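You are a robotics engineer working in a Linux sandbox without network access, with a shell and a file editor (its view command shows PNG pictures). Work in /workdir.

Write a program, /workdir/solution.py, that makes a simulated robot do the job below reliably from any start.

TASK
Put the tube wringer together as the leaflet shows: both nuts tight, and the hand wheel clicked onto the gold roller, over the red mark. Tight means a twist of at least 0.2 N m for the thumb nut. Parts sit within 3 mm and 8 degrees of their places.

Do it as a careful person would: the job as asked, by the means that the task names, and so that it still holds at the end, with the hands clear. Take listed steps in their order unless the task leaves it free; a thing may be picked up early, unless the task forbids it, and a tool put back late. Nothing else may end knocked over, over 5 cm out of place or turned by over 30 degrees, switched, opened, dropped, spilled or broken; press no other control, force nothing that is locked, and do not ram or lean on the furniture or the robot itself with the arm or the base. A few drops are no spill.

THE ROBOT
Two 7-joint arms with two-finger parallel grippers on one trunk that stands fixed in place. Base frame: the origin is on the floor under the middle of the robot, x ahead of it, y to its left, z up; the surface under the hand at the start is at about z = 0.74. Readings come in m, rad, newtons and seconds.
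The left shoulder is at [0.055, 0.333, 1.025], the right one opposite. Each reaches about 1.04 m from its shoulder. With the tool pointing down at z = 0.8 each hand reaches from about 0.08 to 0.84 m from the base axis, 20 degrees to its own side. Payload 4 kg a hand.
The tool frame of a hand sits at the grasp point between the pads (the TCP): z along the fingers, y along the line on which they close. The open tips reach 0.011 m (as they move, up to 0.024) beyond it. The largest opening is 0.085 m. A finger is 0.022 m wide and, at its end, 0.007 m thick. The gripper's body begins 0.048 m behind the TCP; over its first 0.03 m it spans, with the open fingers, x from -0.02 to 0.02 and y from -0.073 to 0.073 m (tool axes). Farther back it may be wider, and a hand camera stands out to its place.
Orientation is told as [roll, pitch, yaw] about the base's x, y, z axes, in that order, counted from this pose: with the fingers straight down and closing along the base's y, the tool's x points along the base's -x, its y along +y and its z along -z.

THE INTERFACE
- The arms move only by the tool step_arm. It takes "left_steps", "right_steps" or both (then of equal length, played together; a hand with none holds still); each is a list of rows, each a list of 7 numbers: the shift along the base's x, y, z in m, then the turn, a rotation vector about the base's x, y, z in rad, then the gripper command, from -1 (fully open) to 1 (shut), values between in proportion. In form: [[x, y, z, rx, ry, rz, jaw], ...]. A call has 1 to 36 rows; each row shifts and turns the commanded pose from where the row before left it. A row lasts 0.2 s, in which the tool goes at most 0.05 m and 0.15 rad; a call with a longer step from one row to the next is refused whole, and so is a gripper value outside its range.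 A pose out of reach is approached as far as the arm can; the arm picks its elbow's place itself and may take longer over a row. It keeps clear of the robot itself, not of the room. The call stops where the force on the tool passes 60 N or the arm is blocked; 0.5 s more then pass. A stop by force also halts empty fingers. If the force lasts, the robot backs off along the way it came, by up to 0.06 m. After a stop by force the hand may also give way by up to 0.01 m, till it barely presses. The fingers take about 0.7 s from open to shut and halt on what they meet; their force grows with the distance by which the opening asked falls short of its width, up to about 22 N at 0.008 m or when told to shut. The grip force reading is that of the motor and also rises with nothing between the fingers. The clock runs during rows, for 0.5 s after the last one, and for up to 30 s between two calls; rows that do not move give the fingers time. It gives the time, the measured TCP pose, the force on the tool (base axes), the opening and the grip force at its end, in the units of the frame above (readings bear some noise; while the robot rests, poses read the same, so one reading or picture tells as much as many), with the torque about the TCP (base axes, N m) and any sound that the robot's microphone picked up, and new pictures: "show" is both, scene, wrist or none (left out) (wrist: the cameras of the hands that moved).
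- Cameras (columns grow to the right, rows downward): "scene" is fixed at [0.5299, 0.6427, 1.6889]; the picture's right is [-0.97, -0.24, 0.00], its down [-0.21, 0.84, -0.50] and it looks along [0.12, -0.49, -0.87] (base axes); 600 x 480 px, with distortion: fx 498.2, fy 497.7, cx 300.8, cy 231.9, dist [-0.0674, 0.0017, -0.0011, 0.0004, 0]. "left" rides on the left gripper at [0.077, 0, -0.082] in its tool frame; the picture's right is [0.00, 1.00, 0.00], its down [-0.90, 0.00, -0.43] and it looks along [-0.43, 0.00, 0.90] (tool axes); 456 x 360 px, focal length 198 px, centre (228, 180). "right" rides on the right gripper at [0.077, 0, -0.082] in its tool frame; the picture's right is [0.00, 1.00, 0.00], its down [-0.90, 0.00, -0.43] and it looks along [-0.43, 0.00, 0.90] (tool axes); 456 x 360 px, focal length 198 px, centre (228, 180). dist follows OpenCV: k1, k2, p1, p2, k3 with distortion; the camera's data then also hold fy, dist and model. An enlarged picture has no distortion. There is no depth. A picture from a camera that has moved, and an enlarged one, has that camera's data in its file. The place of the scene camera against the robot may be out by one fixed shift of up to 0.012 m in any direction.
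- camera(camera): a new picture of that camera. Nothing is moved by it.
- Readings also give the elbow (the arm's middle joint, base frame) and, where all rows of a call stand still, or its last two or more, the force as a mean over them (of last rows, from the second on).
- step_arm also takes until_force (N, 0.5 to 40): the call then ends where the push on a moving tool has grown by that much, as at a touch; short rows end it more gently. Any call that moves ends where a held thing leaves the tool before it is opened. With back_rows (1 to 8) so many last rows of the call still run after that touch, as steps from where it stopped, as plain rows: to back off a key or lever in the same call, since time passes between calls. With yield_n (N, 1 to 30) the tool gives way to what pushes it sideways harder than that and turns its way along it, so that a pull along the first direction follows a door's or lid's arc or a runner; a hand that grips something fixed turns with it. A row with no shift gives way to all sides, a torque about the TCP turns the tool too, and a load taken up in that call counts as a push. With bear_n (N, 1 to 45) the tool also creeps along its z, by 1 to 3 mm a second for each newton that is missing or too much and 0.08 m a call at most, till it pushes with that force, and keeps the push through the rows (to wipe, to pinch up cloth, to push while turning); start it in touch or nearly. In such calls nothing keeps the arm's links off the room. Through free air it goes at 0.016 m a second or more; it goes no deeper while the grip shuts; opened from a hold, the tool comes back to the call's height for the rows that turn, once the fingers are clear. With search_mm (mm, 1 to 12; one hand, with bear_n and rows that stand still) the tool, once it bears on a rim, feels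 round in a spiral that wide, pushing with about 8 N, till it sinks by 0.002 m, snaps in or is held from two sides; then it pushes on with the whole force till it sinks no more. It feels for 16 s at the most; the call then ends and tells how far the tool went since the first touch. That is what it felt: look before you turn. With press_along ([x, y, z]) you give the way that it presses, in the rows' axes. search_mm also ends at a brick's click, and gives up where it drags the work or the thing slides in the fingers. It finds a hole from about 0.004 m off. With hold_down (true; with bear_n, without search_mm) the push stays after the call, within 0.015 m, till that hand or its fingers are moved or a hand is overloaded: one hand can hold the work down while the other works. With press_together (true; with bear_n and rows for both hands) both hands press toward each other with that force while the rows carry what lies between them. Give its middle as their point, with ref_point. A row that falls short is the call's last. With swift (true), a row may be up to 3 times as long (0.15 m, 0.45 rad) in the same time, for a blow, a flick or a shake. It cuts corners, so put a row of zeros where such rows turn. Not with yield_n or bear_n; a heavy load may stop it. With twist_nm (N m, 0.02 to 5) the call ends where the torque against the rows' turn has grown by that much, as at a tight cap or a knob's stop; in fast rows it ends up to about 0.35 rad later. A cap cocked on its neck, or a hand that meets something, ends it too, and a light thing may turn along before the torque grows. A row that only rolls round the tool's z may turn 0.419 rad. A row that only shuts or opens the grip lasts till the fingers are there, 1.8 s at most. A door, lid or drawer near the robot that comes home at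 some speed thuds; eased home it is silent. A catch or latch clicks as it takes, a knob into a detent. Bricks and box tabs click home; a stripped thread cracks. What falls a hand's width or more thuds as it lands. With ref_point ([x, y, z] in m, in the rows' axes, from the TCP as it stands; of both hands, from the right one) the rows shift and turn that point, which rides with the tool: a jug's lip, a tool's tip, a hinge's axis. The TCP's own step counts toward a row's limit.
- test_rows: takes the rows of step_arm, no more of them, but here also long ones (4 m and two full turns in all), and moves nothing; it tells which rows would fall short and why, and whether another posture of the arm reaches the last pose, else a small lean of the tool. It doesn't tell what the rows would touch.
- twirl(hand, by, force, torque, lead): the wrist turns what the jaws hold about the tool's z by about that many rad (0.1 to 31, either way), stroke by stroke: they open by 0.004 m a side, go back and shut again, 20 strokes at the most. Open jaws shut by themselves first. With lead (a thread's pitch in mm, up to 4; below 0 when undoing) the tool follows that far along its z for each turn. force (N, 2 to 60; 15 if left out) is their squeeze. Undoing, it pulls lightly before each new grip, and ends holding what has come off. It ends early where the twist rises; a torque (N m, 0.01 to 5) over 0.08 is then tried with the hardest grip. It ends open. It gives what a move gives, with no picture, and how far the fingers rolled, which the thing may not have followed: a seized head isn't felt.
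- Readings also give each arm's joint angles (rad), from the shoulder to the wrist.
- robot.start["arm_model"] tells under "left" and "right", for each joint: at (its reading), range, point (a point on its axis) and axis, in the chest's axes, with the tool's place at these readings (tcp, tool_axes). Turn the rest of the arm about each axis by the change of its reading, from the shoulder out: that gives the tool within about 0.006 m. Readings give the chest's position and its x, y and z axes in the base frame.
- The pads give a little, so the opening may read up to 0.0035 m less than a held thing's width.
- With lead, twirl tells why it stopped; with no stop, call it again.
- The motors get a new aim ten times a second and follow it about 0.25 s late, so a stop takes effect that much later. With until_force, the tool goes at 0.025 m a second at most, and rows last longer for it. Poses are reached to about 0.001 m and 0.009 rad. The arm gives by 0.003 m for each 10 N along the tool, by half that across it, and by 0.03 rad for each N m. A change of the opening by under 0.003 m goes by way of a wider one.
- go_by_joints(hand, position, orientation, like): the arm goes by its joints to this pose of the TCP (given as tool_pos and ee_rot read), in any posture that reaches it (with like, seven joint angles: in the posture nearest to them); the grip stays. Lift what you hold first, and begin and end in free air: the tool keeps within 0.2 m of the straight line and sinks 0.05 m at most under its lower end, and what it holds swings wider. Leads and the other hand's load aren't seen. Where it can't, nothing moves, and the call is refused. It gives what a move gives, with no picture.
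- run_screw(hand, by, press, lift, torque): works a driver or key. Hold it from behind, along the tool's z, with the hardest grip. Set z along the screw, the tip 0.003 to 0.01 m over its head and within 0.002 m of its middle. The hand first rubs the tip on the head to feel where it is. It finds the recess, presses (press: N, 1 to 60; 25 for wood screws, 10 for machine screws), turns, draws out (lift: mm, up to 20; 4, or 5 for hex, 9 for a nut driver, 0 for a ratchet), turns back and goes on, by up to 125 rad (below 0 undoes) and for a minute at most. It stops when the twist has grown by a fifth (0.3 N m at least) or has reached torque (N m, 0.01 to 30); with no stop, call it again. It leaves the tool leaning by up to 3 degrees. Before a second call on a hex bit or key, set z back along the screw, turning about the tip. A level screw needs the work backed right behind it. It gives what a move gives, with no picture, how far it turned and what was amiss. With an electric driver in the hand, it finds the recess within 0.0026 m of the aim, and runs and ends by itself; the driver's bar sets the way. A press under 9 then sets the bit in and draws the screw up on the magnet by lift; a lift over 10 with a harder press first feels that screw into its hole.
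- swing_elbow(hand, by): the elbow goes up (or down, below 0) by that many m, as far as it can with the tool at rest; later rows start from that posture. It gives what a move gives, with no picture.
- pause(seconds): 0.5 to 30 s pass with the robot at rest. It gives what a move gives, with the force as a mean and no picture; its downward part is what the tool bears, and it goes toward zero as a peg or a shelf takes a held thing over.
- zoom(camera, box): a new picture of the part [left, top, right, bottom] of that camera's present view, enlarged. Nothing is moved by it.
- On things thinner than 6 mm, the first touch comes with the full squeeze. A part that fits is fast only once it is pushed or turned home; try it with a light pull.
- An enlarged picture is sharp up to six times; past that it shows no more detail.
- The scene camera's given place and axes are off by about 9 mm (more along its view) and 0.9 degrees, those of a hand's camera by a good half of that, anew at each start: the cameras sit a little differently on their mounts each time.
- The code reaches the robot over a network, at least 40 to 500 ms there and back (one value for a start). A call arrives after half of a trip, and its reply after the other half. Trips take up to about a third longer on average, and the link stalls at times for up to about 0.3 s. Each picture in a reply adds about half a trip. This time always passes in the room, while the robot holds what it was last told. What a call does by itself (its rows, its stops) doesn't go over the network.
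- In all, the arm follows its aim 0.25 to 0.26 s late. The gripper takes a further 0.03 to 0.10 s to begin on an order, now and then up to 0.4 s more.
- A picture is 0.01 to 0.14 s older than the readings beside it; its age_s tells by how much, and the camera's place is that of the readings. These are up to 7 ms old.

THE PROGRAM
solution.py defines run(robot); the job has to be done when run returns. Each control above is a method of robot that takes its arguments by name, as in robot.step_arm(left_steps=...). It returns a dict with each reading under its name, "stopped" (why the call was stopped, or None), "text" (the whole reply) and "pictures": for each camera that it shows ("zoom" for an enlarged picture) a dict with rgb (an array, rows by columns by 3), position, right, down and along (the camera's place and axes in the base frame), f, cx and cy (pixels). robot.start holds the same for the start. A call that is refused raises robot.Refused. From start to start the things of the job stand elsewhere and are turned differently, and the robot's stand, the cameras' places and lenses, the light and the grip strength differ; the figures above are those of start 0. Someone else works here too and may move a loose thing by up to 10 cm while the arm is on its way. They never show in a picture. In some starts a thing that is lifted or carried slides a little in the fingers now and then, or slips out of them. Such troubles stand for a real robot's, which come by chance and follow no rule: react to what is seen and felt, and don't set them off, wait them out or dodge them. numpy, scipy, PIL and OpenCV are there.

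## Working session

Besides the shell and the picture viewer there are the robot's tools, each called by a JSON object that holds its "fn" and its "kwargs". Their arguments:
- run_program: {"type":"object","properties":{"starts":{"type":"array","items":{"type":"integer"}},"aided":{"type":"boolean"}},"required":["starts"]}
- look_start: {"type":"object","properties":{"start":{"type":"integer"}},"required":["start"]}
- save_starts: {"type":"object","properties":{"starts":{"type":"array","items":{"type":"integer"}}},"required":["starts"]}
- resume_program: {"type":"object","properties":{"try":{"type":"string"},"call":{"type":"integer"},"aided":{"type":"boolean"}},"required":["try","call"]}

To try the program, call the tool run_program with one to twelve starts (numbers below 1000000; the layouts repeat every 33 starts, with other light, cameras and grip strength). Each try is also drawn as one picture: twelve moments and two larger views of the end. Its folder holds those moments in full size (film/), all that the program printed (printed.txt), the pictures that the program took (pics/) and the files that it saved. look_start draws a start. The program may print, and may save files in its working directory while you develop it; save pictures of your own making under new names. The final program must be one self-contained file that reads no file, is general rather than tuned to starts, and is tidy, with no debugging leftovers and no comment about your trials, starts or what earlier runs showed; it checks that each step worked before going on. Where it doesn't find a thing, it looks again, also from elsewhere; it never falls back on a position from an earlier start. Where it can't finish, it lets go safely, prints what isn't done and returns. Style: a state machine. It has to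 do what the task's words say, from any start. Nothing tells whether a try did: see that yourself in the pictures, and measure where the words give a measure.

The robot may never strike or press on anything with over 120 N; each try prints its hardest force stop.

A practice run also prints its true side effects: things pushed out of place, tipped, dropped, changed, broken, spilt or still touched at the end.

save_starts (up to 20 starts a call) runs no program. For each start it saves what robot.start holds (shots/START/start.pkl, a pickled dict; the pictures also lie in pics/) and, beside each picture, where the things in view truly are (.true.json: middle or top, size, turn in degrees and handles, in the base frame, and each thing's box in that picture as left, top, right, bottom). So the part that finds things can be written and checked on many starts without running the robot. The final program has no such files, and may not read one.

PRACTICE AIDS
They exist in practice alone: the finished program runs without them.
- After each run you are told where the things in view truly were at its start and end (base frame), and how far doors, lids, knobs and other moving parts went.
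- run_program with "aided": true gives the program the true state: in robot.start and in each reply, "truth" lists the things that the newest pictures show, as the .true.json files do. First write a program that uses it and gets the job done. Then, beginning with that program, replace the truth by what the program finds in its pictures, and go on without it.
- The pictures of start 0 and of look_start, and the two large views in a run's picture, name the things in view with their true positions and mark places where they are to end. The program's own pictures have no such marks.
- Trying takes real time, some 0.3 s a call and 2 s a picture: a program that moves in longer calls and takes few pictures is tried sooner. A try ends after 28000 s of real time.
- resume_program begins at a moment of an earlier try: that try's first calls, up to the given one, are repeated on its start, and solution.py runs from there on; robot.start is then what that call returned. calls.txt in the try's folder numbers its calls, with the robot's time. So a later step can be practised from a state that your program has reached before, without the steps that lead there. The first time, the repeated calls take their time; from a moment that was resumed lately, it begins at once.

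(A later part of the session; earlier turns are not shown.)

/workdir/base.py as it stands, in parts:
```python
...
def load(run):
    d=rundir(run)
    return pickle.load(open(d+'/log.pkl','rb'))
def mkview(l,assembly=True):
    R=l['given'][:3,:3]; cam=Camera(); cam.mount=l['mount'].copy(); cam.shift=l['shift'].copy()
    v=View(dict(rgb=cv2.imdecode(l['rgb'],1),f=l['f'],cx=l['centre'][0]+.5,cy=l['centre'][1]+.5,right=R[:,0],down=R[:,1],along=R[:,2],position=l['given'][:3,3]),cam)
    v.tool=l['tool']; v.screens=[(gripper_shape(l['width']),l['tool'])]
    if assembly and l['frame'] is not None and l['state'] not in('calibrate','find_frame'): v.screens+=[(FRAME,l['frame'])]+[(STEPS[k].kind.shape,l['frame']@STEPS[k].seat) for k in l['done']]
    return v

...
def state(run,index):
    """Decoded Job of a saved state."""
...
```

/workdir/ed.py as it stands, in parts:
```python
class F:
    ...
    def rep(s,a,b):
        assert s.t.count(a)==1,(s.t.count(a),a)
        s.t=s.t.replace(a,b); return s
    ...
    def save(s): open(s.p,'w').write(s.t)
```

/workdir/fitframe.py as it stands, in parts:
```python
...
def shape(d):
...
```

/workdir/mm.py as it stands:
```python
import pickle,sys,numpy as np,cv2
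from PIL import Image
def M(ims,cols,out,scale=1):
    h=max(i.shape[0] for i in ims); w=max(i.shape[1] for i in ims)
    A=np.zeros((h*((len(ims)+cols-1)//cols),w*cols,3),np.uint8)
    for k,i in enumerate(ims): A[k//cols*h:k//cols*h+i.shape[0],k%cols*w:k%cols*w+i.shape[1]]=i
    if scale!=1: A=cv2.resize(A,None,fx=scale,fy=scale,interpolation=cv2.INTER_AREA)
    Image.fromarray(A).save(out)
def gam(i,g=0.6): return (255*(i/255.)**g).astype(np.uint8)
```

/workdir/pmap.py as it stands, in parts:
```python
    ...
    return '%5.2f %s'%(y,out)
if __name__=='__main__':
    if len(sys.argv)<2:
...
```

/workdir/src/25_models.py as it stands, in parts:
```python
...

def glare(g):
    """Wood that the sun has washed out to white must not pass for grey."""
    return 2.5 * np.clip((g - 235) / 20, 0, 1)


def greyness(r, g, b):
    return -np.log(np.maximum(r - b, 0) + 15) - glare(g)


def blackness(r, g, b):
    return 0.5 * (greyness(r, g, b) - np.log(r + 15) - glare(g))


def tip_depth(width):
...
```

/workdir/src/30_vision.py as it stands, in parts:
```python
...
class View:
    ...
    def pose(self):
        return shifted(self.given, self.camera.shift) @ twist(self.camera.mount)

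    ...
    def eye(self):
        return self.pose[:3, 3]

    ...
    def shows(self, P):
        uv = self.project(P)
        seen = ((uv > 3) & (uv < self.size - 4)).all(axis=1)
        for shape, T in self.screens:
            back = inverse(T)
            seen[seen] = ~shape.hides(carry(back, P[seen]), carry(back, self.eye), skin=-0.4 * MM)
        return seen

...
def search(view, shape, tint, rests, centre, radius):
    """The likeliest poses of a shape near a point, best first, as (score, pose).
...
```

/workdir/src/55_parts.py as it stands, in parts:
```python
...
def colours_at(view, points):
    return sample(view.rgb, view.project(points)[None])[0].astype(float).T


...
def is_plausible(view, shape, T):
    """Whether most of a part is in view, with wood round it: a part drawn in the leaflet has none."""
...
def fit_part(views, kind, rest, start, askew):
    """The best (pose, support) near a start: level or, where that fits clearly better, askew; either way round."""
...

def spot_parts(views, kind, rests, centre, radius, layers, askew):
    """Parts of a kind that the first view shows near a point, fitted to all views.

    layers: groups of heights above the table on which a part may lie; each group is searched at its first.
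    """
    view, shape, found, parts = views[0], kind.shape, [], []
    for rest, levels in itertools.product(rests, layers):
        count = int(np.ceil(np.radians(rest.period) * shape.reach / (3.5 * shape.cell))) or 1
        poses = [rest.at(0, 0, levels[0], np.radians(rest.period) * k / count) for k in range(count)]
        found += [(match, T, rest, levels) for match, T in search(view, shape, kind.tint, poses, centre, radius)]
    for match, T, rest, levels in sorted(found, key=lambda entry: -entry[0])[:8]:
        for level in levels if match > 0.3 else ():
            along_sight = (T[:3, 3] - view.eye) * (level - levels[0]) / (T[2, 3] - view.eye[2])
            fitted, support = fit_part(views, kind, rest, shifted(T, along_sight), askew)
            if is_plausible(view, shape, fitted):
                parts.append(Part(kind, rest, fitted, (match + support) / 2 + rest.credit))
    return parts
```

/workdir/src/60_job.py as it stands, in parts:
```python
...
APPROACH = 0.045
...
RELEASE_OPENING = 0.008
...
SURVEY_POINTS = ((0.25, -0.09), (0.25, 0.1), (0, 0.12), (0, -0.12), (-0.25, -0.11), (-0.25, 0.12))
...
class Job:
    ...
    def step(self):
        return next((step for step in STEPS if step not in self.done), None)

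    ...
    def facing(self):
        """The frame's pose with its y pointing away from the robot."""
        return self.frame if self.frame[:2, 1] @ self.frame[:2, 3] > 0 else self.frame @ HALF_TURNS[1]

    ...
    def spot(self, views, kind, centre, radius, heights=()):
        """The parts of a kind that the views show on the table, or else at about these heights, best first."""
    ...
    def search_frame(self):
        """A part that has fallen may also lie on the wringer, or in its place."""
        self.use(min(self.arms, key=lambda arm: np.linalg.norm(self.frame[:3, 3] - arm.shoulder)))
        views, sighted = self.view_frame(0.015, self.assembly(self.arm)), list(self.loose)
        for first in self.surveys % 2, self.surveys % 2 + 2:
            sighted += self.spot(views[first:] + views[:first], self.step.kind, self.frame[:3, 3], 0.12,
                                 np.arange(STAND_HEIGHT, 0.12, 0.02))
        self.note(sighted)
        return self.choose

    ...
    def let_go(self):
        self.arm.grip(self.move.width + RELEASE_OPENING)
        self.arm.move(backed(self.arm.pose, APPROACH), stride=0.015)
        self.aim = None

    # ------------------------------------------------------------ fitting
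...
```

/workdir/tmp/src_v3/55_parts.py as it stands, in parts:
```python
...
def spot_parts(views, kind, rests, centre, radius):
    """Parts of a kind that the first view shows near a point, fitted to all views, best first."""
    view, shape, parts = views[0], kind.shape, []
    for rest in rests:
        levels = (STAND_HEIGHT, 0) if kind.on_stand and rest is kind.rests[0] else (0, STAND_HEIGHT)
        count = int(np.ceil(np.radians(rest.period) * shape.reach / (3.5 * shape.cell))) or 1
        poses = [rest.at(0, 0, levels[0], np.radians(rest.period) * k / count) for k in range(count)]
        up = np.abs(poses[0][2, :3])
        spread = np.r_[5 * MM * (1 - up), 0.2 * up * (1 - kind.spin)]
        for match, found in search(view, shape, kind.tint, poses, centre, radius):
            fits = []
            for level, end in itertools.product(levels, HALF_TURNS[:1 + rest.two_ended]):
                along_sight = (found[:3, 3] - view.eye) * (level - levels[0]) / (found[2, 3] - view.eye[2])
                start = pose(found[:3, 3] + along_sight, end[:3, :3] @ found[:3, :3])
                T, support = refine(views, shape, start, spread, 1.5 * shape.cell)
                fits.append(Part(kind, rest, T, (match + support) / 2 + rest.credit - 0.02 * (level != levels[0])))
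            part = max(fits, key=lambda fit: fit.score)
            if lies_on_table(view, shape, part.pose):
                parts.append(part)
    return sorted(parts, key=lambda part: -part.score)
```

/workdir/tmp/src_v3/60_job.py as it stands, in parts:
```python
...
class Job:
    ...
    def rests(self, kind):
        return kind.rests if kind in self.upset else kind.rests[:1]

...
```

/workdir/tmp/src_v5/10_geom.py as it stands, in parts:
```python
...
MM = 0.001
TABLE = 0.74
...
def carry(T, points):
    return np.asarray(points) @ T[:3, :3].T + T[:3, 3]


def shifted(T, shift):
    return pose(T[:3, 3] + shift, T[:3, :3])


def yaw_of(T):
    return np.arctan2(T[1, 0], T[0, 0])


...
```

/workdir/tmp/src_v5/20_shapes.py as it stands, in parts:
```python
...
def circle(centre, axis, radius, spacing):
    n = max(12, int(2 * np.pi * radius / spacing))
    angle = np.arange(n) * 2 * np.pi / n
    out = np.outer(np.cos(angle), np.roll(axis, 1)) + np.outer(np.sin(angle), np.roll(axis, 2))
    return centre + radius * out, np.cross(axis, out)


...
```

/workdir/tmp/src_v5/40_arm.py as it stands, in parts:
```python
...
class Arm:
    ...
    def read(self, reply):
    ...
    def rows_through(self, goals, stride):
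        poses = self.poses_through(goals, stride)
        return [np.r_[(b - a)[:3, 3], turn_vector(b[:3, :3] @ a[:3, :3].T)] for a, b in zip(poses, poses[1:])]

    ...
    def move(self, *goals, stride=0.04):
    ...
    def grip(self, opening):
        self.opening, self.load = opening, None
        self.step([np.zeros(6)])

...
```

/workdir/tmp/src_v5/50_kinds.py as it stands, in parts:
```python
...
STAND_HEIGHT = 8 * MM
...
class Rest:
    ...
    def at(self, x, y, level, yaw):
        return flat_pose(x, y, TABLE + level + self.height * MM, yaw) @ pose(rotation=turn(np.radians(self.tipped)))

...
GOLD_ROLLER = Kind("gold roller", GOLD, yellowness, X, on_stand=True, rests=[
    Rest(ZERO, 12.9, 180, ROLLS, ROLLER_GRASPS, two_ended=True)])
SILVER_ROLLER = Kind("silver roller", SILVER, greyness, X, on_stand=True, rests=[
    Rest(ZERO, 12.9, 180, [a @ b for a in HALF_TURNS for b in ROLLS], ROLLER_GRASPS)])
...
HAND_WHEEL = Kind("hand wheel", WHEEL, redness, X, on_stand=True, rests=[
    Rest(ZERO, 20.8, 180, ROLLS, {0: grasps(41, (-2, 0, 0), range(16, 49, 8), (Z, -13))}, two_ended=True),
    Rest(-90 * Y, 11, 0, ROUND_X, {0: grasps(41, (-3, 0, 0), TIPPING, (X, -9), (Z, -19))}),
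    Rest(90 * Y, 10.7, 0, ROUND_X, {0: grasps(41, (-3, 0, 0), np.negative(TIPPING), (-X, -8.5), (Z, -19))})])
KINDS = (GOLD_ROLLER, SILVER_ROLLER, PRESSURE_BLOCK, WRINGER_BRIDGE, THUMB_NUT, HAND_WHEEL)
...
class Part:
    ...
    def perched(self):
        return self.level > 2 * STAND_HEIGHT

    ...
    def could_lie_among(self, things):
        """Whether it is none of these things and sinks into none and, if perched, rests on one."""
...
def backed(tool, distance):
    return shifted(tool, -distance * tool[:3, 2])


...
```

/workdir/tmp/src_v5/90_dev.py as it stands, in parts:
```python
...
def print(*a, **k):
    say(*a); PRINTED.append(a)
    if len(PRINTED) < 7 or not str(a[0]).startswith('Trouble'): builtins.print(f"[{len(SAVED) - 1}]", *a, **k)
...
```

View /workdir/tmp/a.png

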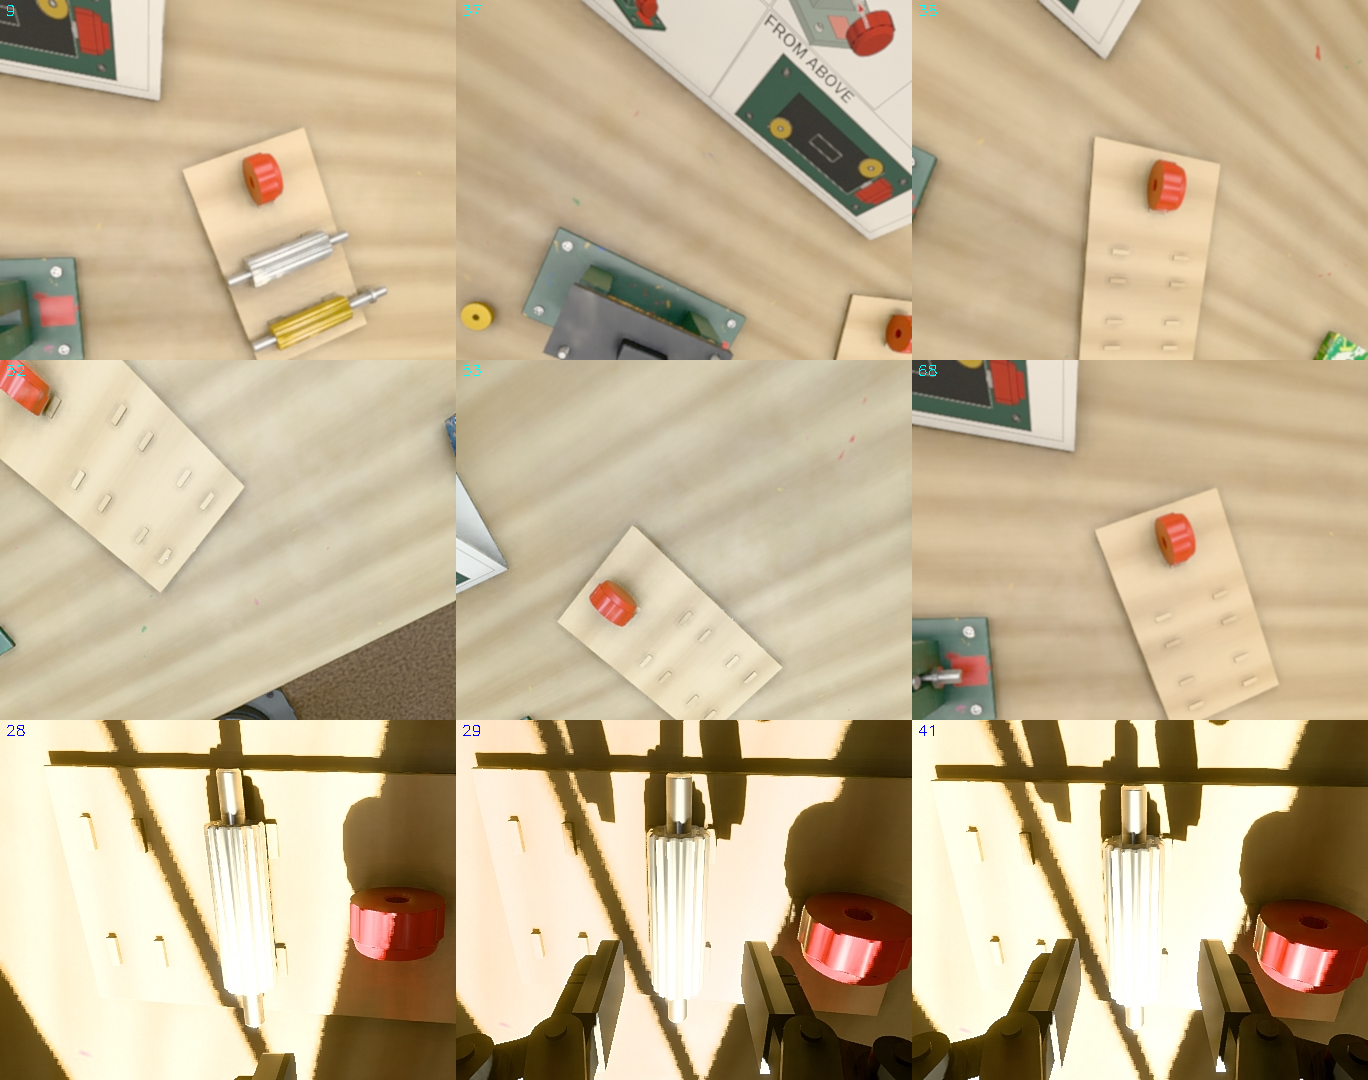

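```bash
cd /workdir && export OMP_NUM_THREADS=1 OPENBLAS_NUM_THREADS=1 && cat > t23.py <<'E'
from base import *
def tgt(v,z=TABLE):
    mid=np.array(v.size)/2; ray=v.pose[:3,:3]@np.r_[(mid-v.centre)/v.f,1]; return v.eye+ray*(z-v.eye[2])/ray[2]
def sh(P,n=3): return '; '.join(f"r{p.kind.rests.index(p.rest)} {p.score:.2f} {np.round(p.pose[:3,3],3)} {np.degrees(yaw_of(p.pose)):.0f}" for p in sorted(P,key=lambda p:-p.score)[:n])
if __name__=='__main__':
    L=load('23:113')
    for i in 38,53:
        v=mkview(L[i]); K=HAND_WHEEL; rest=K.rests[0]
        count = int(np.ceil(np.radians(rest.period) * K.shape.reach / (3.5 * K.shape.cell)))
        S=search(v,K.shape,K.tint,[rest.at(0,0,0.008,np.pi*k/count) for k in range(count)],tgt(v),0.2)
        print(i,[(round(m,2),np.round(T[:2,3],3).tolist(),round(np.degrees(yaw_of(T)))) for m,T in S[:2]])
        T,s=fit_part([v],K,rest,S[0][1],False); print(s,is_plausible(v,K.shape,T))
        ring = circle(np.r_[T[:2, 3], TABLE], Z, K.shape.reach + 5 * MM, 2 * MM)[0]; print(colours_at(v,ring).T[::12])
        print(sh(spot_parts([v],K,K.rests,tgt(v),0.2,[(0.008,0)],False),5))
    L=load('23:138'); K=SILVER_ROLLER
    def mk(a): return lambda r,g,b: greyness(r,g,b)+glare(g)*a
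    for vs in [(29,28),(41,40)]+[(i,) for i,l in enumerate(L[:40]) if l['state']=='survey']:
        V=[mkview(L[i]) for i in vs]; c=np.array([0.536,-0.184,0.761])
        if not V[0].shows(c[None])[0]: continue
        out=[]
        for a in 0,1:
            K.tint=mk(a); P=spot_parts(V,K,K.rests,c if len(vs)>1 else tgt(V[0]),0.025 if len(vs)>1 else 0.2,[(0.008,)],False)
            out.append('%.2f (%.2f)'%(max([p.score for p in P if np.linalg.norm(p.pose[:3,3]-c)<0.006] or [0]),max([p.score for p in P if np.linalg.norm(p.pose[:3,3]-c)>0.006] or [0])))
        print(vs,out)
E
python3 t23.py
```

```text
38 [(0.82, [0.772, -0.231], 103), (0.38, [0.721, -0.174], 116)]
0.6762707779437064 True
[[207. 141.  99.]
 [209. 172. 121.]
 [187. 148.  98.]
 [214. 177. 127.]
 [221. 184. 135.]
 [211. 175. 128.]
 [224.  64.  43.]
 [198.  42.  14.]]
r0 0.80 [ 0.774 -0.238  0.761] -70; r0 0.75 [ 0.772 -0.235  0.769] -71; r2 0.71 [ 0.772 -0.233  0.759] 8; r2 0.70 [ 0.774 -0.236  0.751] -32; r1 0.70 [ 0.774 -0.235  0.759] 28
53 [(0.88, [0.772, -0.231], 116), (0.51, [0.789, -0.234], 26)]
0.7365947197124451 True
[[198. 178. 142.]
 [202. 165. 134.]
 [172. 145. 115.]
 [179.  83.  54.]
 [198. 183. 148.]
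 [202. 184. 147.]
 [175. 155. 118.]
 [199. 180. 143.]]
r0 0.81 [ 0.772 -0.233  0.761] -69; r0 0.81 [ 0.773 -0.235  0.769] -69; r2 0.78 [ 0.772 -0.234  0.759] 110; r2 0.77 [ 0.772 -0.233  0.751] -79; r1 0.72 [ 0.772 -0.232  0.751] 80
(29, 28) ['0.00 (0.35)', '0.69 (0.00)']
(41, 40) ['0.59 (0.00)', '0.63 (0.00)']
(9,) ['0.00 (0.55)', '0.52 (0.54)']
(10,) ['0.00 (0.50)', '0.67 (0.39)']
(18,) ['0.57 (0.39)', '0.64 (0.39)']
(19,) ['0.65 (0.32)', '0.69 (0.34)']
(30,) ['0.70 (0.39)', '0.71 (0.39)']
```

```bash
cd /workdir && export OMP_NUM_THREADS=1 OPENBLAS_NUM_THREADS=1 && grep -E '^\[(36|37|55)\] s' runs/023_start113/dev.txt | cut -c1-400; cat > t24.py <<'E'
from t23 import *
L=load('23:113'); j=state('23:113',36); print(j._name,[k.name for k in j.upset],[np.round(T[:3,3],3) for T in j.stands],[(p.kind.name,np.round(p.pose[:3,3],3)) for p in j.mistaken])
for i in 37,38,39:
    v=mkview(L[i]); print(i,np.round(tgt(v),3),sh(j.spot([v],HAND_WHEEL,tgt(v),0.2),4))
j=state('23:113',55)
for i in 52,53,54:
    v=mkview(L[i]); print(i,np.round(tgt(v),3),sh(j.spot([v],HAND_WHEEL,tgt(v),0.2),6))
E
python3 t24.py
```

```text
[36] survey t=521 cpu=54.9 thumb nut/0 1.04 (0.6044,0.1555,0.7470,0.0); thumb nut/0 0.99 (0.4792,-0.0629,0.7470,-0.0); hand wheel/0 0.61 (0.8671,-0.1178,0.7608,-135.2)
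[37] search_frame t=547 cpu=89.1 thumb nut/0 1.04 (0.6044,0.1555,0.7470,0.0); thumb nut/0 0.99 (0.4792,-0.0629,0.7470,-0.0); hand wheel/0 0.61 (0.8671,-0.1178,0.7608,-135.2)
[55] survey t=1191 cpu=32.5 hand wheel/2 0.78 (0.7722,-0.2343,0.7587,0.0)
survey ['thumb nut'] [array([ 0.643, -0.281,  0.74 ]), array([ 0.701, -0.26 ,  0.74 ]), array([ 0.772, -0.235,  0.74 ])] [('thumb nut', array([ 0.539, -0.004,  0.747]))]
37 [0.798 0.043 0.74 ] r0 0.66 [ 0.867 -0.118  0.761] -135; r0 0.53 [ 0.981 -0.038  0.761] 154; r0 0.51 [ 0.864 -0.113  0.769] -136; r0 0.36 [ 0.976 -0.035  0.769] 157
38 [ 0.772 -0.219  0.74 ] r0 0.75 [ 0.772 -0.235  0.769] -71; r0 0.65 [ 0.774 -0.238  0.761] -70; r0 0.32 [ 0.719 -0.174  0.761] -70; r0 0.32 [ 0.679 -0.189  0.761] -71
39 [ 0.594 -0.227  0.74 ] r0 0.41 [ 0.631 -0.315  0.769] -154; r0 0.40 [ 0.61  -0.244  0.769] 20; r0 0.34 [ 0.676 -0.212  0.769] -69; r0 0.33 [ 0.633 -0.227  0.769] -69
52 [ 0.604 -0.314  0.74 ] r0 0.58 [ 0.765 -0.237  0.769] 116; r1 0.54 [ 0.773 -0.24   0.759] -172; r2 0.52 [ 0.771 -0.242  0.759] 82; r0 0.45 [ 0.613 -0.253  0.769] 20; r0 0.44 [ 0.636 -0.327  0.769] 22; r0 0.44 [ 0.768 -0.235  0.761] 116
53 [ 0.789 -0.315  0.74 ] r0 0.81 [ 0.773 -0.235  0.769] -69; r2 0.78 [ 0.772 -0.234  0.759] 110; r1 0.71 [ 0.773 -0.235  0.759] -13; r0 0.66 [ 0.772 -0.233  0.761] -69; r2 0.62 [ 0.772 -0.233  0.751] -79; r1 0.57 [ 0.772 -0.232  0.751] 80
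54 [0.799 0.004 0.74 ] r0 0.60 [0.898 0.139 0.761] 139; r0 0.47 [0.886 0.125 0.761] 142; r0 0.46 [0.897 0.138 0.769] 139; r0 0.45 [ 0.873 -0.109  0.761] -112; r0 0.33 [0.881 0.119 0.769] 149
```

```bash
cd /workdir && export OMP_NUM_THREADS=1 OPENBLAS_NUM_THREADS=1 && cat > t24.py <<'E'
from t23 import *
L=load('23:113')
for st,i in (36,38),(55,53):
    j=state('23:113',st); facing=j.facing(); spread=((1, 0), (1.1, 0.5), (1.3, -0.5))[j.surveys % 3][0]
    v=mkview(L[i]); t=min((carry(facing,(x*spread,y,0)) for x,y in SURVEY_POINTS),key=lambda t:np.linalg.norm(t-tgt(v)))
    print(i,np.round(t,3),sh(j.spot([v],HAND_WHEEL,t,0.2),4))
    K=HAND_WHEEL; rest=K.rests[0]; count = int(np.ceil(np.radians(rest.period) * K.shape.reach / (3.5 * K.shape.cell)))
    S=search(v,K.shape,K.tint,[rest.at(0,0,0.008,np.pi*k/count) for k in range(count)],t,0.2)
    print([(round(m,2),np.round(T[:2,3],3).tolist(),round(np.degrees(yaw_of(T)))) for m,T in S[:3]])
    T,s=fit_part([v],K,rest,S[0][1],False); print(s,is_plausible(v,K.shape,T),np.round(T[:3,3],3),np.degrees(yaw_of(T)))
E
python3 t24.py
```

```text
38 [ 0.766 -0.25   0.74 ] r0 0.59 [ 0.775 -0.23   0.769] 10; r0 0.44 [ 0.778 -0.233  0.761] 5; r0 0.38 [ 0.686 -0.208  0.769] -72; r0 0.38 [ 0.662 -0.215  0.769] 108
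[(0.83, [0.774, -0.234], 0), (0.52, [0.69, -0.088], 90), (0.43, [0.685, -0.204], 103)]
0.35479582484174776 True [ 0.775 -0.23   0.769] 9.932478024602466
53 [ 0.766 -0.3    0.74 ] r2 0.78 [ 0.772 -0.234  0.759] 100; r0 0.77 [ 0.773 -0.235  0.769] -69; r1 0.70 [ 0.773 -0.235  0.759] -5; r0 0.62 [ 0.772 -0.233  0.761] -69
[(0.8, [0.771, -0.23], 103), (0.4, [0.741, -0.323], 116), (0.39, [0.694, -0.339], 116)]
0.7365385700824719 True [ 0.773 -0.235  0.769] -68.8410971096151
```

```bash
cd /workdir && cp src/55_parts.py tmp/55_old.py && python3 - <<'E'
from ed import F
F('25_models.py').rep('''def glare(g):
    """Wood that the sun has washed out to white must not pass for grey."""
    return 2.5 * np.clip((g - 235) / 20, 0, 1)


def greyness(r, g, b):
    return -np.log(np.maximum(r - b, 0) + 15) - glare(g)


def blackness(r, g, b):
    return 0.5 * (greyness(r, g, b) - np.log(r + 15) - glare(g))
''','''def greyness(r, g, b):
    return -np.log(np.maximum(r - b, 0) + 15)


def blackness(r, g, b):
    """In direct sun a black part looks pale, but is not washed out to white as the wood is."""
    return 0.5 * (greyness(r, g, b) - np.log(r + 15)) - 2.5 * np.clip((g - 235) / 20, 0, 1)
''').save()
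s=open('src/55_parts.py').read()
a=s.index('    view, shape, found, parts = views[0]')
s=s[:a]+'''    view, shape, parts = views[0], kind.shape, []

    def matches(rest, levels, middle, reach):
        count = int(np.ceil(np.radians(rest.period) * shape.reach / (3.5 * shape.cell))) or 1
        poses = [rest.at(0, 0, levels[0], np.radians(rest.period) * k / count) for k in range(count)]
        return [(match, T, rest, levels) for match, T in search(view, shape, kind.tint, poses, middle, reach)]

    rough = [found for way in itertools.product(rests, layers) for found in matches(*way, centre, radius)]
    likeliest = sorted(rough, key=lambda found: -found[0])[:8]
    closer = [found for _, T, *way in likeliest for found in matches(*way, T[:3, 3], 4 * shape.cell)[:1]]
    for match, T, rest, levels in closer:
        for level in levels if match > 0.3 else ():
            along_sight = (T[:3, 3] - view.eye) * (level - levels[0]) / (T[2, 3] - view.eye[2])
            fitted, support = fit_part(views, kind, rest, shifted(T, along_sight), askew)
            if is_plausible(view, shape, fitted):
                parts.append(Part(kind, rest, fitted, (match + support) / 2 + rest.credit))
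    return parts
'''
open('src/55_parts.py','w').write(s)
F('50_kinds.py').rep("self.level > 2 * STAND_HEIGHT","self.level > STAND_HEIGHT + 5 * MM").save()
F('60_job.py').rep('''        for first in self.surveys % 2, self.surveys % 2 + 2:
            sighted += self.spot(views[first:] + views[:first], self.step.kind, self.frame[:3, 3], 0.12,
                                 np.arange(STAND_HEIGHT, 0.12, 0.02))
''','''        kind = self.step.kind
        fitted = Part(kind, kind.rests[0], self.frame @ self.step.seat)
        for first in self.surveys % 2, self.surveys % 2 + 2:
            in_turn = views[first:] + views[:first]
            sighted += self.spot(in_turn, kind, self.frame[:3, 3], 0.12, np.arange(STAND_HEIGHT, 0.12, 0.02))
            sighted += self.spot(in_turn, kind, fitted.pose[:3, 3], 0.02, [fitted.level])
''').rep('''        self.arm.grip(self.move.width + RELEASE_OPENING)
        self.arm.move(backed(self.arm.pose, APPROACH), stride=0.015)
        self.aim = None
''','''        """Opens and backs off; the robot may halt once on the way, as the pads lose the part."""
        arm = self.arm
        arm.grip(self.move.width + RELEASE_OPENING)
        clear = backed(arm.pose, APPROACH)
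        arm.step(arm.rows_through([clear], 0.015))
        if arm.stopped:
            arm.move(clear, stride=0.015)
        self.aim = None
''').save()
E
cat > bench2.py <<'E'
from t23 import *
import multiprocessing as mp
cv2.setNumThreads(1)
new=spot_parts; s=open('tmp/55_old.py').read(); exec(s[s.index('def spot_parts'):]); old=spot_parts
def one(run):
    L=load(run); S=[l for l in L if l['state']=='survey'][:6]; out=[]; tot=np.zeros((2,3))
    j=state(run,2); facing=j.facing()
    things=list({(t['name'],tuple(t['centre'])):t for l in S for t in l['truth'] if any(k.name in t['name'] for k in KINDS)}.values())
    for K in KINDS:
        true=[t for t in things if K.name in t['name']]
        for n,f in enumerate((old,new)):
            sc=np.zeros(len(true)); gh=0
            for l in S:
                v=mkview(l); target=min((carry(facing,(x,y,0)) for x,y in SURVEY_POINTS),key=lambda t:np.linalg.norm(t-tgt(v))); here=np.zeros(len(true))
                for p in f([v],K,K.rests[:1],target,0.2,[(8*MM*K.on_stand,)],False):
                    mid=carry(p.pose,(0.011*(K is GOLD_ROLLER),0,0))
                    d=np.array([np.linalg.norm(t['centre'][:2]-mid[:2]) for t in true])
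                    if d.min()<0.006: here[d.argmin()]=max(here[d.argmin()],p.score)
                    elif p.could_lie_among(v.screens[1:]) and all(np.linalg.norm(t['centre'][:2]-p.pose[:2,3])>max(t['size'])/2 for t in things): gh=max(gh,p.score)
                sc=np.maximum(sc,here); tot[n,0]+=(here>0.65).sum()
            tot[n,1]+=sc.min()-gh; tot[n,2]+=sc.min()<gh+0.03
            out.append('%02.0f(%02.0f)'%(100*sc.min(),100*gh))
        out.append('|')
    return run+' '+' '.join(out),tot
T=0
with mp.Pool(2) as P:
    for r,t in P.imap(one,sys.argv[1:]): print(r,flush=True); T=T+t
print(T)
E
export OMP_NUM_THREADS=1 OPENBLAS_NUM_THREADS=1; time python3 bench2.py 23:109 23:138 23:145 23:75 23:111 23:113 23:135 23:117 18:73 18:84
```

```text
23:109 79(39) 82(40) | 81(51) 83(51) | 76(62) 74(64) | 79(65) 80(63) | 93(64) 96(65) | 71(56) 69(55) |
23:138 68(45) 71(44) | 70(54) 73(52) | 76(51) 77(53) | 73(62) 72(61) | 91(50) 93(48) | 44(49) 62(56) |
23:145 69(41) 69(42) | 87(48) 89(50) | 84(53) 90(53) | 87(53) 88(53) | 106(53) 105(53) | 70(67) 70(68) |
23:75 80(42) 80(41) | 80(52) 82(52) | 67(73) 65(67) | 84(57) 86(57) | 106(49) 105(49) | 82(58) 88(54) |
23:111 72(44) 77(45) | 72(54) 78(55) | 87(61) 91(65) | 85(52) 87(50) | 109(65) 109(66) | 73(49) 77(63) |
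23:113 77(41) 78(41) | 78(52) 77(52) | 83(60) 78(65) | 86(62) 86(62) | 95(50) 96(49) | 74(67) 79(66) |
Still running in the background as job /tmp/bash_jobs.1000/1770ebb4f909 (pid 8293).
```

```bash
cd /workdir && ls && ls src && wc -l src/* && cat build.sh && cat /tmp/bash_jobs.1000/1770ebb4f909/rc 2>/dev/null; tail -30 /tmp/bash_jobs.1000/1770ebb4f909/stdout; ps aux | grep python | head
```

```text
appr.py
appr2.py
base.py
bench.py
bench2.py
build.sh
devlib.py
devvis.py
drops.py
dv.py
ed.py
exp.py
fitframe.py
fitparts.py
handchk.py
handchk2.py
mm.py
mont.py
pics
plan_all.py
pmap.py
resume.sh
runs
seg.sh
shots
slid.py
slid2.py
solution.py
src
start0
sun.py
sun2.py
sun3.py
sun4.py
sun5.py
sv.py
sv2.py
t1.py
t10.py
t11.py
t12.py
t13.py
t14.py
t15.py
t16.py
t17.py
t18.py
t19.py
t2.py
t20.py
t21.py
t22.py
t23.py
t24.py
t3.py
t4.py
t5.py
t6.py
t7.py
t8.py
t9.py
tmp
tri.py
10_geom.py
20_shapes.py
25_models.py
30_vision.py
40_arm.py
50_kinds.py
55_parts.py
60_job.py
90_dev.py
95_nut.py
96_retest.py
97_drop.py
98_fast.py
   67 src/10_geom.py
  130 src/20_shapes.py
   76 src/25_models.py
  198 src/30_vision.py
  218 src/40_arm.py
  191 src/50_kinds.py
   90 src/55_parts.py
  629 src/60_job.py
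  136 src/90_dev.py
   24 src/95_nut.py
   17 src/96_retest.py
   44 src/97_drop.py
   17 src/98_fast.py
 1837 total
#!/bin/bash
cd /workdir
cat src/[1-8]*.py > solution.py
if [ "$1" != final ]; then cat src/90_dev.py $1 >> solution.py; fi
python3 -c "import ast;ast.parse(open('solution.py').read())" && date
23:109 79(39) 82(40) | 81(51) 83(51) | 76(62) 74(64) | 79(65) 80(63) | 93(64) 96(65) | 71(56) 69(55) |
23:138 68(45) 71(44) | 70(54) 73(52) | 76(51) 77(53) | 73(62) 72(61) | 91(50) 93(48) | 44(49) 62(56) |
23:145 69(41) 69(42) | 87(48) 89(50) | 84(53) 90(53) | 87(53) 88(53) | 106(53) 105(53) | 70(67) 70(68) |
23:75 80(42) 80(41) | 80(52) 82(52) | 67(73) 65(67) | 84(57) 86(57) | 106(49) 105(49) | 82(58) 88(54) |
23:111 72(44) 77(45) | 72(54) 78(55) | 87(61) 91(65) | 85(52) 87(50) | 109(65) 109(66) | 73(49) 77(63) |
23:113 77(41) 78(41) | 78(52) 77(52) | 83(60) 78(65) | 86(62) 86(62) | 95(50) 96(49) | 74(67) 79(66) |
agent     8330  0.0  0.0   4320  2660 ?        S    07:15   0:00 grep python
```

```bash
cd /workdir && cat src/10_geom.py src/20_shapes.py src/25_models.py
```

```text
import contextlib
import functools
import itertools
import re
from dataclasses import dataclass, replace
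from typing import Callable

import cv2
import numpy as np
from scipy.spatial.transform import Rotation

MM = 0.001
TABLE = 0.74
X, Y, Z = np.eye(3)


# ---------------------------------------------------------------- geometry

def unit(v):
    return v / np.maximum(np.linalg.norm(v, axis=-1, keepdims=True), 1e-12)


def wrap(angle, period=2 * np.pi):
    return (angle + period / 2) % period - period / 2


def turn(vector):
    return Rotation.from_rotvec(vector).as_matrix()


def turn_vector(matrix):
    return Rotation.from_matrix(matrix).as_rotvec()


def pose(position=(0, 0, 0), rotation=np.eye(3)):
    T = np.eye(4)
    T[:3, :3], T[:3, 3] = rotation, position
    return T


def flat_pose(x, y, z, yaw):
    return pose((x, y, z), turn(Z * yaw))


def twist(v):
    return pose(v[:3], turn(v[3:]))


def inverse(T):
    return pose(-T[:3, :3].T @ T[:3, 3], T[:3, :3].T)


def carry(T, points):
    return np.asarray(points) @ T[:3, :3].T + T[:3, 3]


def shifted(T, shift):
    return pose(T[:3, 3] + shift, T[:3, :3])


def yaw_of(T):
    return np.arctan2(T[1, 0], T[0, 0])


def distance_between(A, B):
    """How far two poses are apart, in m; a turn counts by its effect 50 mm away."""
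    return max(np.linalg.norm(A[:3, 3] - B[:3, 3]), 0.05 * np.linalg.norm(turn_vector(A[:3, :3] @ B[:3, :3].T)))


# ---------------------------------------------------------------- shapes (sizes in mm)

class Box:
    def __init__(self, x, y, z, drawn=True):
        self.low, self.high = np.sort(np.array([x, y, z], float), axis=1).T * MM
        self.drawn = drawn

    def distance(self, P):
        d = np.maximum(self.low - P, P - self.high)
        return np.linalg.norm(np.maximum(d, 0), axis=-1) + np.minimum(d.max(axis=-1), 0)

    def hides(self, P, eye, skin):
        ray = eye - P + 1e-12
        a, b = (self.low + skin - P) / ray, (self.high - skin - P) / ray
        return np.maximum(np.minimum(a, b).max(axis=1), 0) < np.minimum(np.maximum(a, b).min(axis=1), 1)

    def corners(self):
        return np.array(list(itertools.product(*zip(self.low, self.high))))

    def edges(self, spacing):
        for k in range(3):
            for u, v in itertools.product((self.low, self.high), repeat=2):
                a = self.low.copy()
                a[k - 1], a[k - 2] = u[k - 1], v[k - 2]
                b = a.copy()
                b[k] = self.high[k]
                yield line(a, b, spacing)


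class Rod:
    """A cylinder along one axis of its part."""

    def __init__(self, axis, span, radius, centre=(0, 0, 0), rims=(0, 1), drawn=True):
        self.axis, self.radius, self.centre = axis, radius * MM, np.array(centre, float) * MM
        self.span, self.rims, self.drawn = np.array(span, float) * MM, rims, drawn

    def split(self, P):
        along = (P - self.centre) @ self.axis
        return along, P - self.centre - along[..., None] * self.axis

    def distance(self, P):
        along, out = self.split(P)
        a = np.maximum(self.span[0] - along, along - self.span[1])
        r = np.linalg.norm(out, axis=-1) - self.radius
        return np.hypot(np.maximum(a, 0), np.maximum(r, 0)) + np.minimum(np.maximum(a, r), 0)

    def hides(self, P, eye, skin):
        (h, p), (eye_h, eye_p) = self.split(P), self.split(eye)
        ray, rise = eye_p - p, eye_h - h + 1e-12
        aa, ab = (ray * ray).sum(1) + 1e-12, (ray * p).sum(1)
        root = ab * ab - aa * ((p * p).sum(1) - (self.radius - skin) ** 2)
        half = np.sqrt(np.maximum(root, 0))
        a, b = (self.span[0] + skin - h) / rise, (self.span[1] - skin - h) / rise
        enter = np.maximum(np.maximum((-ab - half) / aa, np.minimum(a, b)), 0)
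        leave = np.minimum(np.minimum((-ab + half) / aa, np.maximum(a, b)), 1)
        return (root > 0) & (enter < leave)

    def corners(self):
        return np.vstack([circle(self.centre + self.axis * end, self.axis, self.radius, 1)[0] for end in self.span])

    def edges(self, spacing):
        for end in self.rims:
            yield circle(self.centre + self.axis * self.span[end], self.axis, self.radius, spacing)

    def flanks(self, eye, spacing):
        out = self.split(eye)[1]
        cos = min(self.radius / max(np.linalg.norm(out), 1e-9), 1)
        for side in (-1, 1):
            foot = self.centre + self.radius * (
                cos * unit(out) + side * np.sqrt(1 - cos * cos) * np.cross(self.axis, unit(out)))
            yield line(foot + self.axis * self.span[0], foot + self.axis * self.span[1], spacing)


def line(a, b, spacing):
    n = max(1, int(np.linalg.norm(b - a) / spacing + 0.43))
    return a + np.outer((np.arange(n) + 0.5) / n, b - a), np.tile(unit(b - a), (n, 1))


def circle(centre, axis, radius, spacing):
    n = max(12, int(2 * np.pi * radius / spacing))
    angle = np.arange(n) * 2 * np.pi / n
    out = np.outer(np.cos(angle), np.roll(axis, 1)) + np.outer(np.sin(angle), np.roll(axis, 2))
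    return centre + radius * out, np.cross(axis, out)


class Shape:
    """Solids, the first of them in the part's own colour, and further edges that show on them.

    circles are (centre, axis, radius), lines are (a, b); cell is the grain of a search for the shape.
    """

    def __init__(self, solids, circles=(), lines=(), cell=2.0):
        self.solids, self.cell, self.spacing = solids, cell * MM, 0.8 * cell * MM
        edges = []
        for solid in solids:
            for P, T in solid.edges(self.spacing) if solid.drawn else ():
                keep = self.is_corner(P, T) if isinstance(solid, Box) else slice(None)
                edges.append((P[keep], T[keep]))
        edges += [circle(np.array(c) * MM, axis, r * MM, self.spacing) for c, axis, r in circles]
        edges += [line(np.array(a) * MM, np.array(b) * MM, self.spacing) for a, b in lines]
        self.edges = edges
        self.points = np.array([point for P, _ in edges for point in P])
        self.coloured = solids[0].corners()
        self.corners = np.vstack([solid.corners() for solid in solids])
        self.reach = np.linalg.norm(self.corners, axis=1).max()

    def is_corner(self, P, T):
        u, v = np.roll(T[0], 1) * 0.1 * MM, np.roll(T[0], 2) * 0.1 * MM
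        return sum(self.distance(P + a * u + b * v) < 0 for a in (-1, 1) for b in (-1, 1)) % 2 == 1

    def distance(self, P):
        return np.min([solid.distance(P) for solid in self.solids], axis=0)

    def hides(self, P, eye, skin=0.05 * MM):
        return np.any([solid.hides(P, eye, skin) for solid in self.solids], axis=0)

    def all_edges(self, eye):
        edges = list(self.edges)
        for solid in self.solids:
            if isinstance(solid, Rod) and solid.drawn:
                edges += solid.flanks(eye, self.spacing)
        return np.vstack([P for P, _ in edges]), np.vstack([T for _, T in edges])

    def outline(self, eye):
        """Points and directions of the edges that can be seen from the eye."""
        P, T = self.all_edges(eye)
        seen = ~self.hides(P, eye)
        return P[seen], T[seen]


# ---------------------------------------------------------------- the wringer and the gripper
# The frame's axes: x along the rollers toward the red mark, z up from the table.

SIDES = (-1, 1)
POST_X, STUD_Y = 51, 19


def rectangle(x, y, z):
    ring = [(x[0], y[0], z), (x[1], y[0], z), (x[1], y[1], z), (x[0], y[1], z)]
    return list(zip(ring, ring[1:] + ring[:1]))


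def frame_shape():
    solids, circles = [Box((-99.6, 99.6), (-44.7, 44.7), (0, 8))], []
    for s in SIDES:
        post, stud = (40.1 * s, 61.9 * s), (POST_X * s, STUD_Y * s, 0)
        solids.append(Box(post, (-26.85, 26.85), (8, 30.4)))
        for t in SIDES:
            solids += [Box(post, (7.7 * t, 26.85 * t), (30.4, 82)), Box(post, (5.6 * t, 7.7 * t), (30.4, 80))]
            circles.append(((86 * s, 33 * t, 10.8), Z, 3.3))
        solids += [Rod(Z, (82, 96.5), 6.05, stud, rims=(1,)), Rod(Z, (96.5, 115), 2.85, stud, rims=(1,))]
    return Shape(solids, circles, rectangle((70, 98), (-12.2, 12.2), 8.2), cell=3.5)


def roller_shape(long_end):
    collar = [Rod(X, (64.5, 68), 7.9)] if long_end > 70 else []
    return Shape([Rod(X, (-38.6, 38.6), 12.7), Rod(X, (-60.3, long_end), 4.95), *collar])


FRAME = frame_shape()
GOLD = roller_shape(82.3)
SILVER = roller_shape(60.3)
BLOCK = Shape([Box((-7, 7), (-7, 7), (10.3, 14.8)), Box((-7, 7), (-7, 7), (-12.9, 10.3)),
               Box((-5, 5), (-5, 5), (-15, -13), drawn=False)], lines=rectangle((-7, 7), (-7, 7), 10.3), cell=1.0)
BRIDGE = Shape([Box((-64, 64), (-27, 27), (0, 9)), Box((-17.7, 17.7), (-6.6, 6.6), (9, 25))],
               circles=[((POST_X * s, STUD_Y * s, 9), Z, 3.7) for s in SIDES])
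NUT = Shape([Rod(Z, (-2.2, 7), 12.25), Rod(Z, (-7, -2.2), 6.3)], circles=[((0, 0, 7), Z, 3.25), ((0, 0, -7), Z, 3.9)],
            cell=1.0)
WHEEL = Shape([Rod(X, (-11, 5), 20.5), Rod(X, (5, 10.7), 18, rims=(1,))], circles=[((-11, 0, 0), X, 5.5)], cell=1.5)


def greenness(r, g, b):
    return 12 * np.clip((g - r) / (g + r + 20), -0.03, 0.1)


def redness(r, g, b):
    return 4 * (r - g) / (r + g + 20)


def yellowness(r, g, b):
    return 1.5 * np.log(np.maximum(np.minimum(r, g) - b, 0) + 15)


def greyness(r, g, b):
    return -np.log(np.maximum(r - b, 0) + 15)


def blackness(r, g, b):
    """In direct sun a black part looks pale, but is not washed out to white as the wood is."""
    return 0.5 * (greyness(r, g, b) - np.log(r + 15)) - 2.5 * np.clip((g - 235) / 20, 0, 1)


def tip_depth(width):
    """How far the finger tips reach beyond the TCP at this opening."""
    return np.sqrt(0.0572 ** 2 - (width / 2 - 0.005) ** 2) - 0.0323


def gripper_shape(width):
    gap, tip = width / 2 / MM, tip_depth(width) / MM
    solids = [Box((-20, 20), (-58 - 0.36 * gap, 58 + 0.36 * gap), (-78, -48), drawn=False)]
    for s in SIDES:
        solids += [Box((-11, 11), (s * gap, s * (gap + 7.2)), (tip - 38, tip), drawn=False),
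                   Box((-19.5, 19.5), (s * gap * 0.8, s * (gap + 30)), (-48, min(tip - 40, -17)), drawn=False)]
    return Shape(solids)
```

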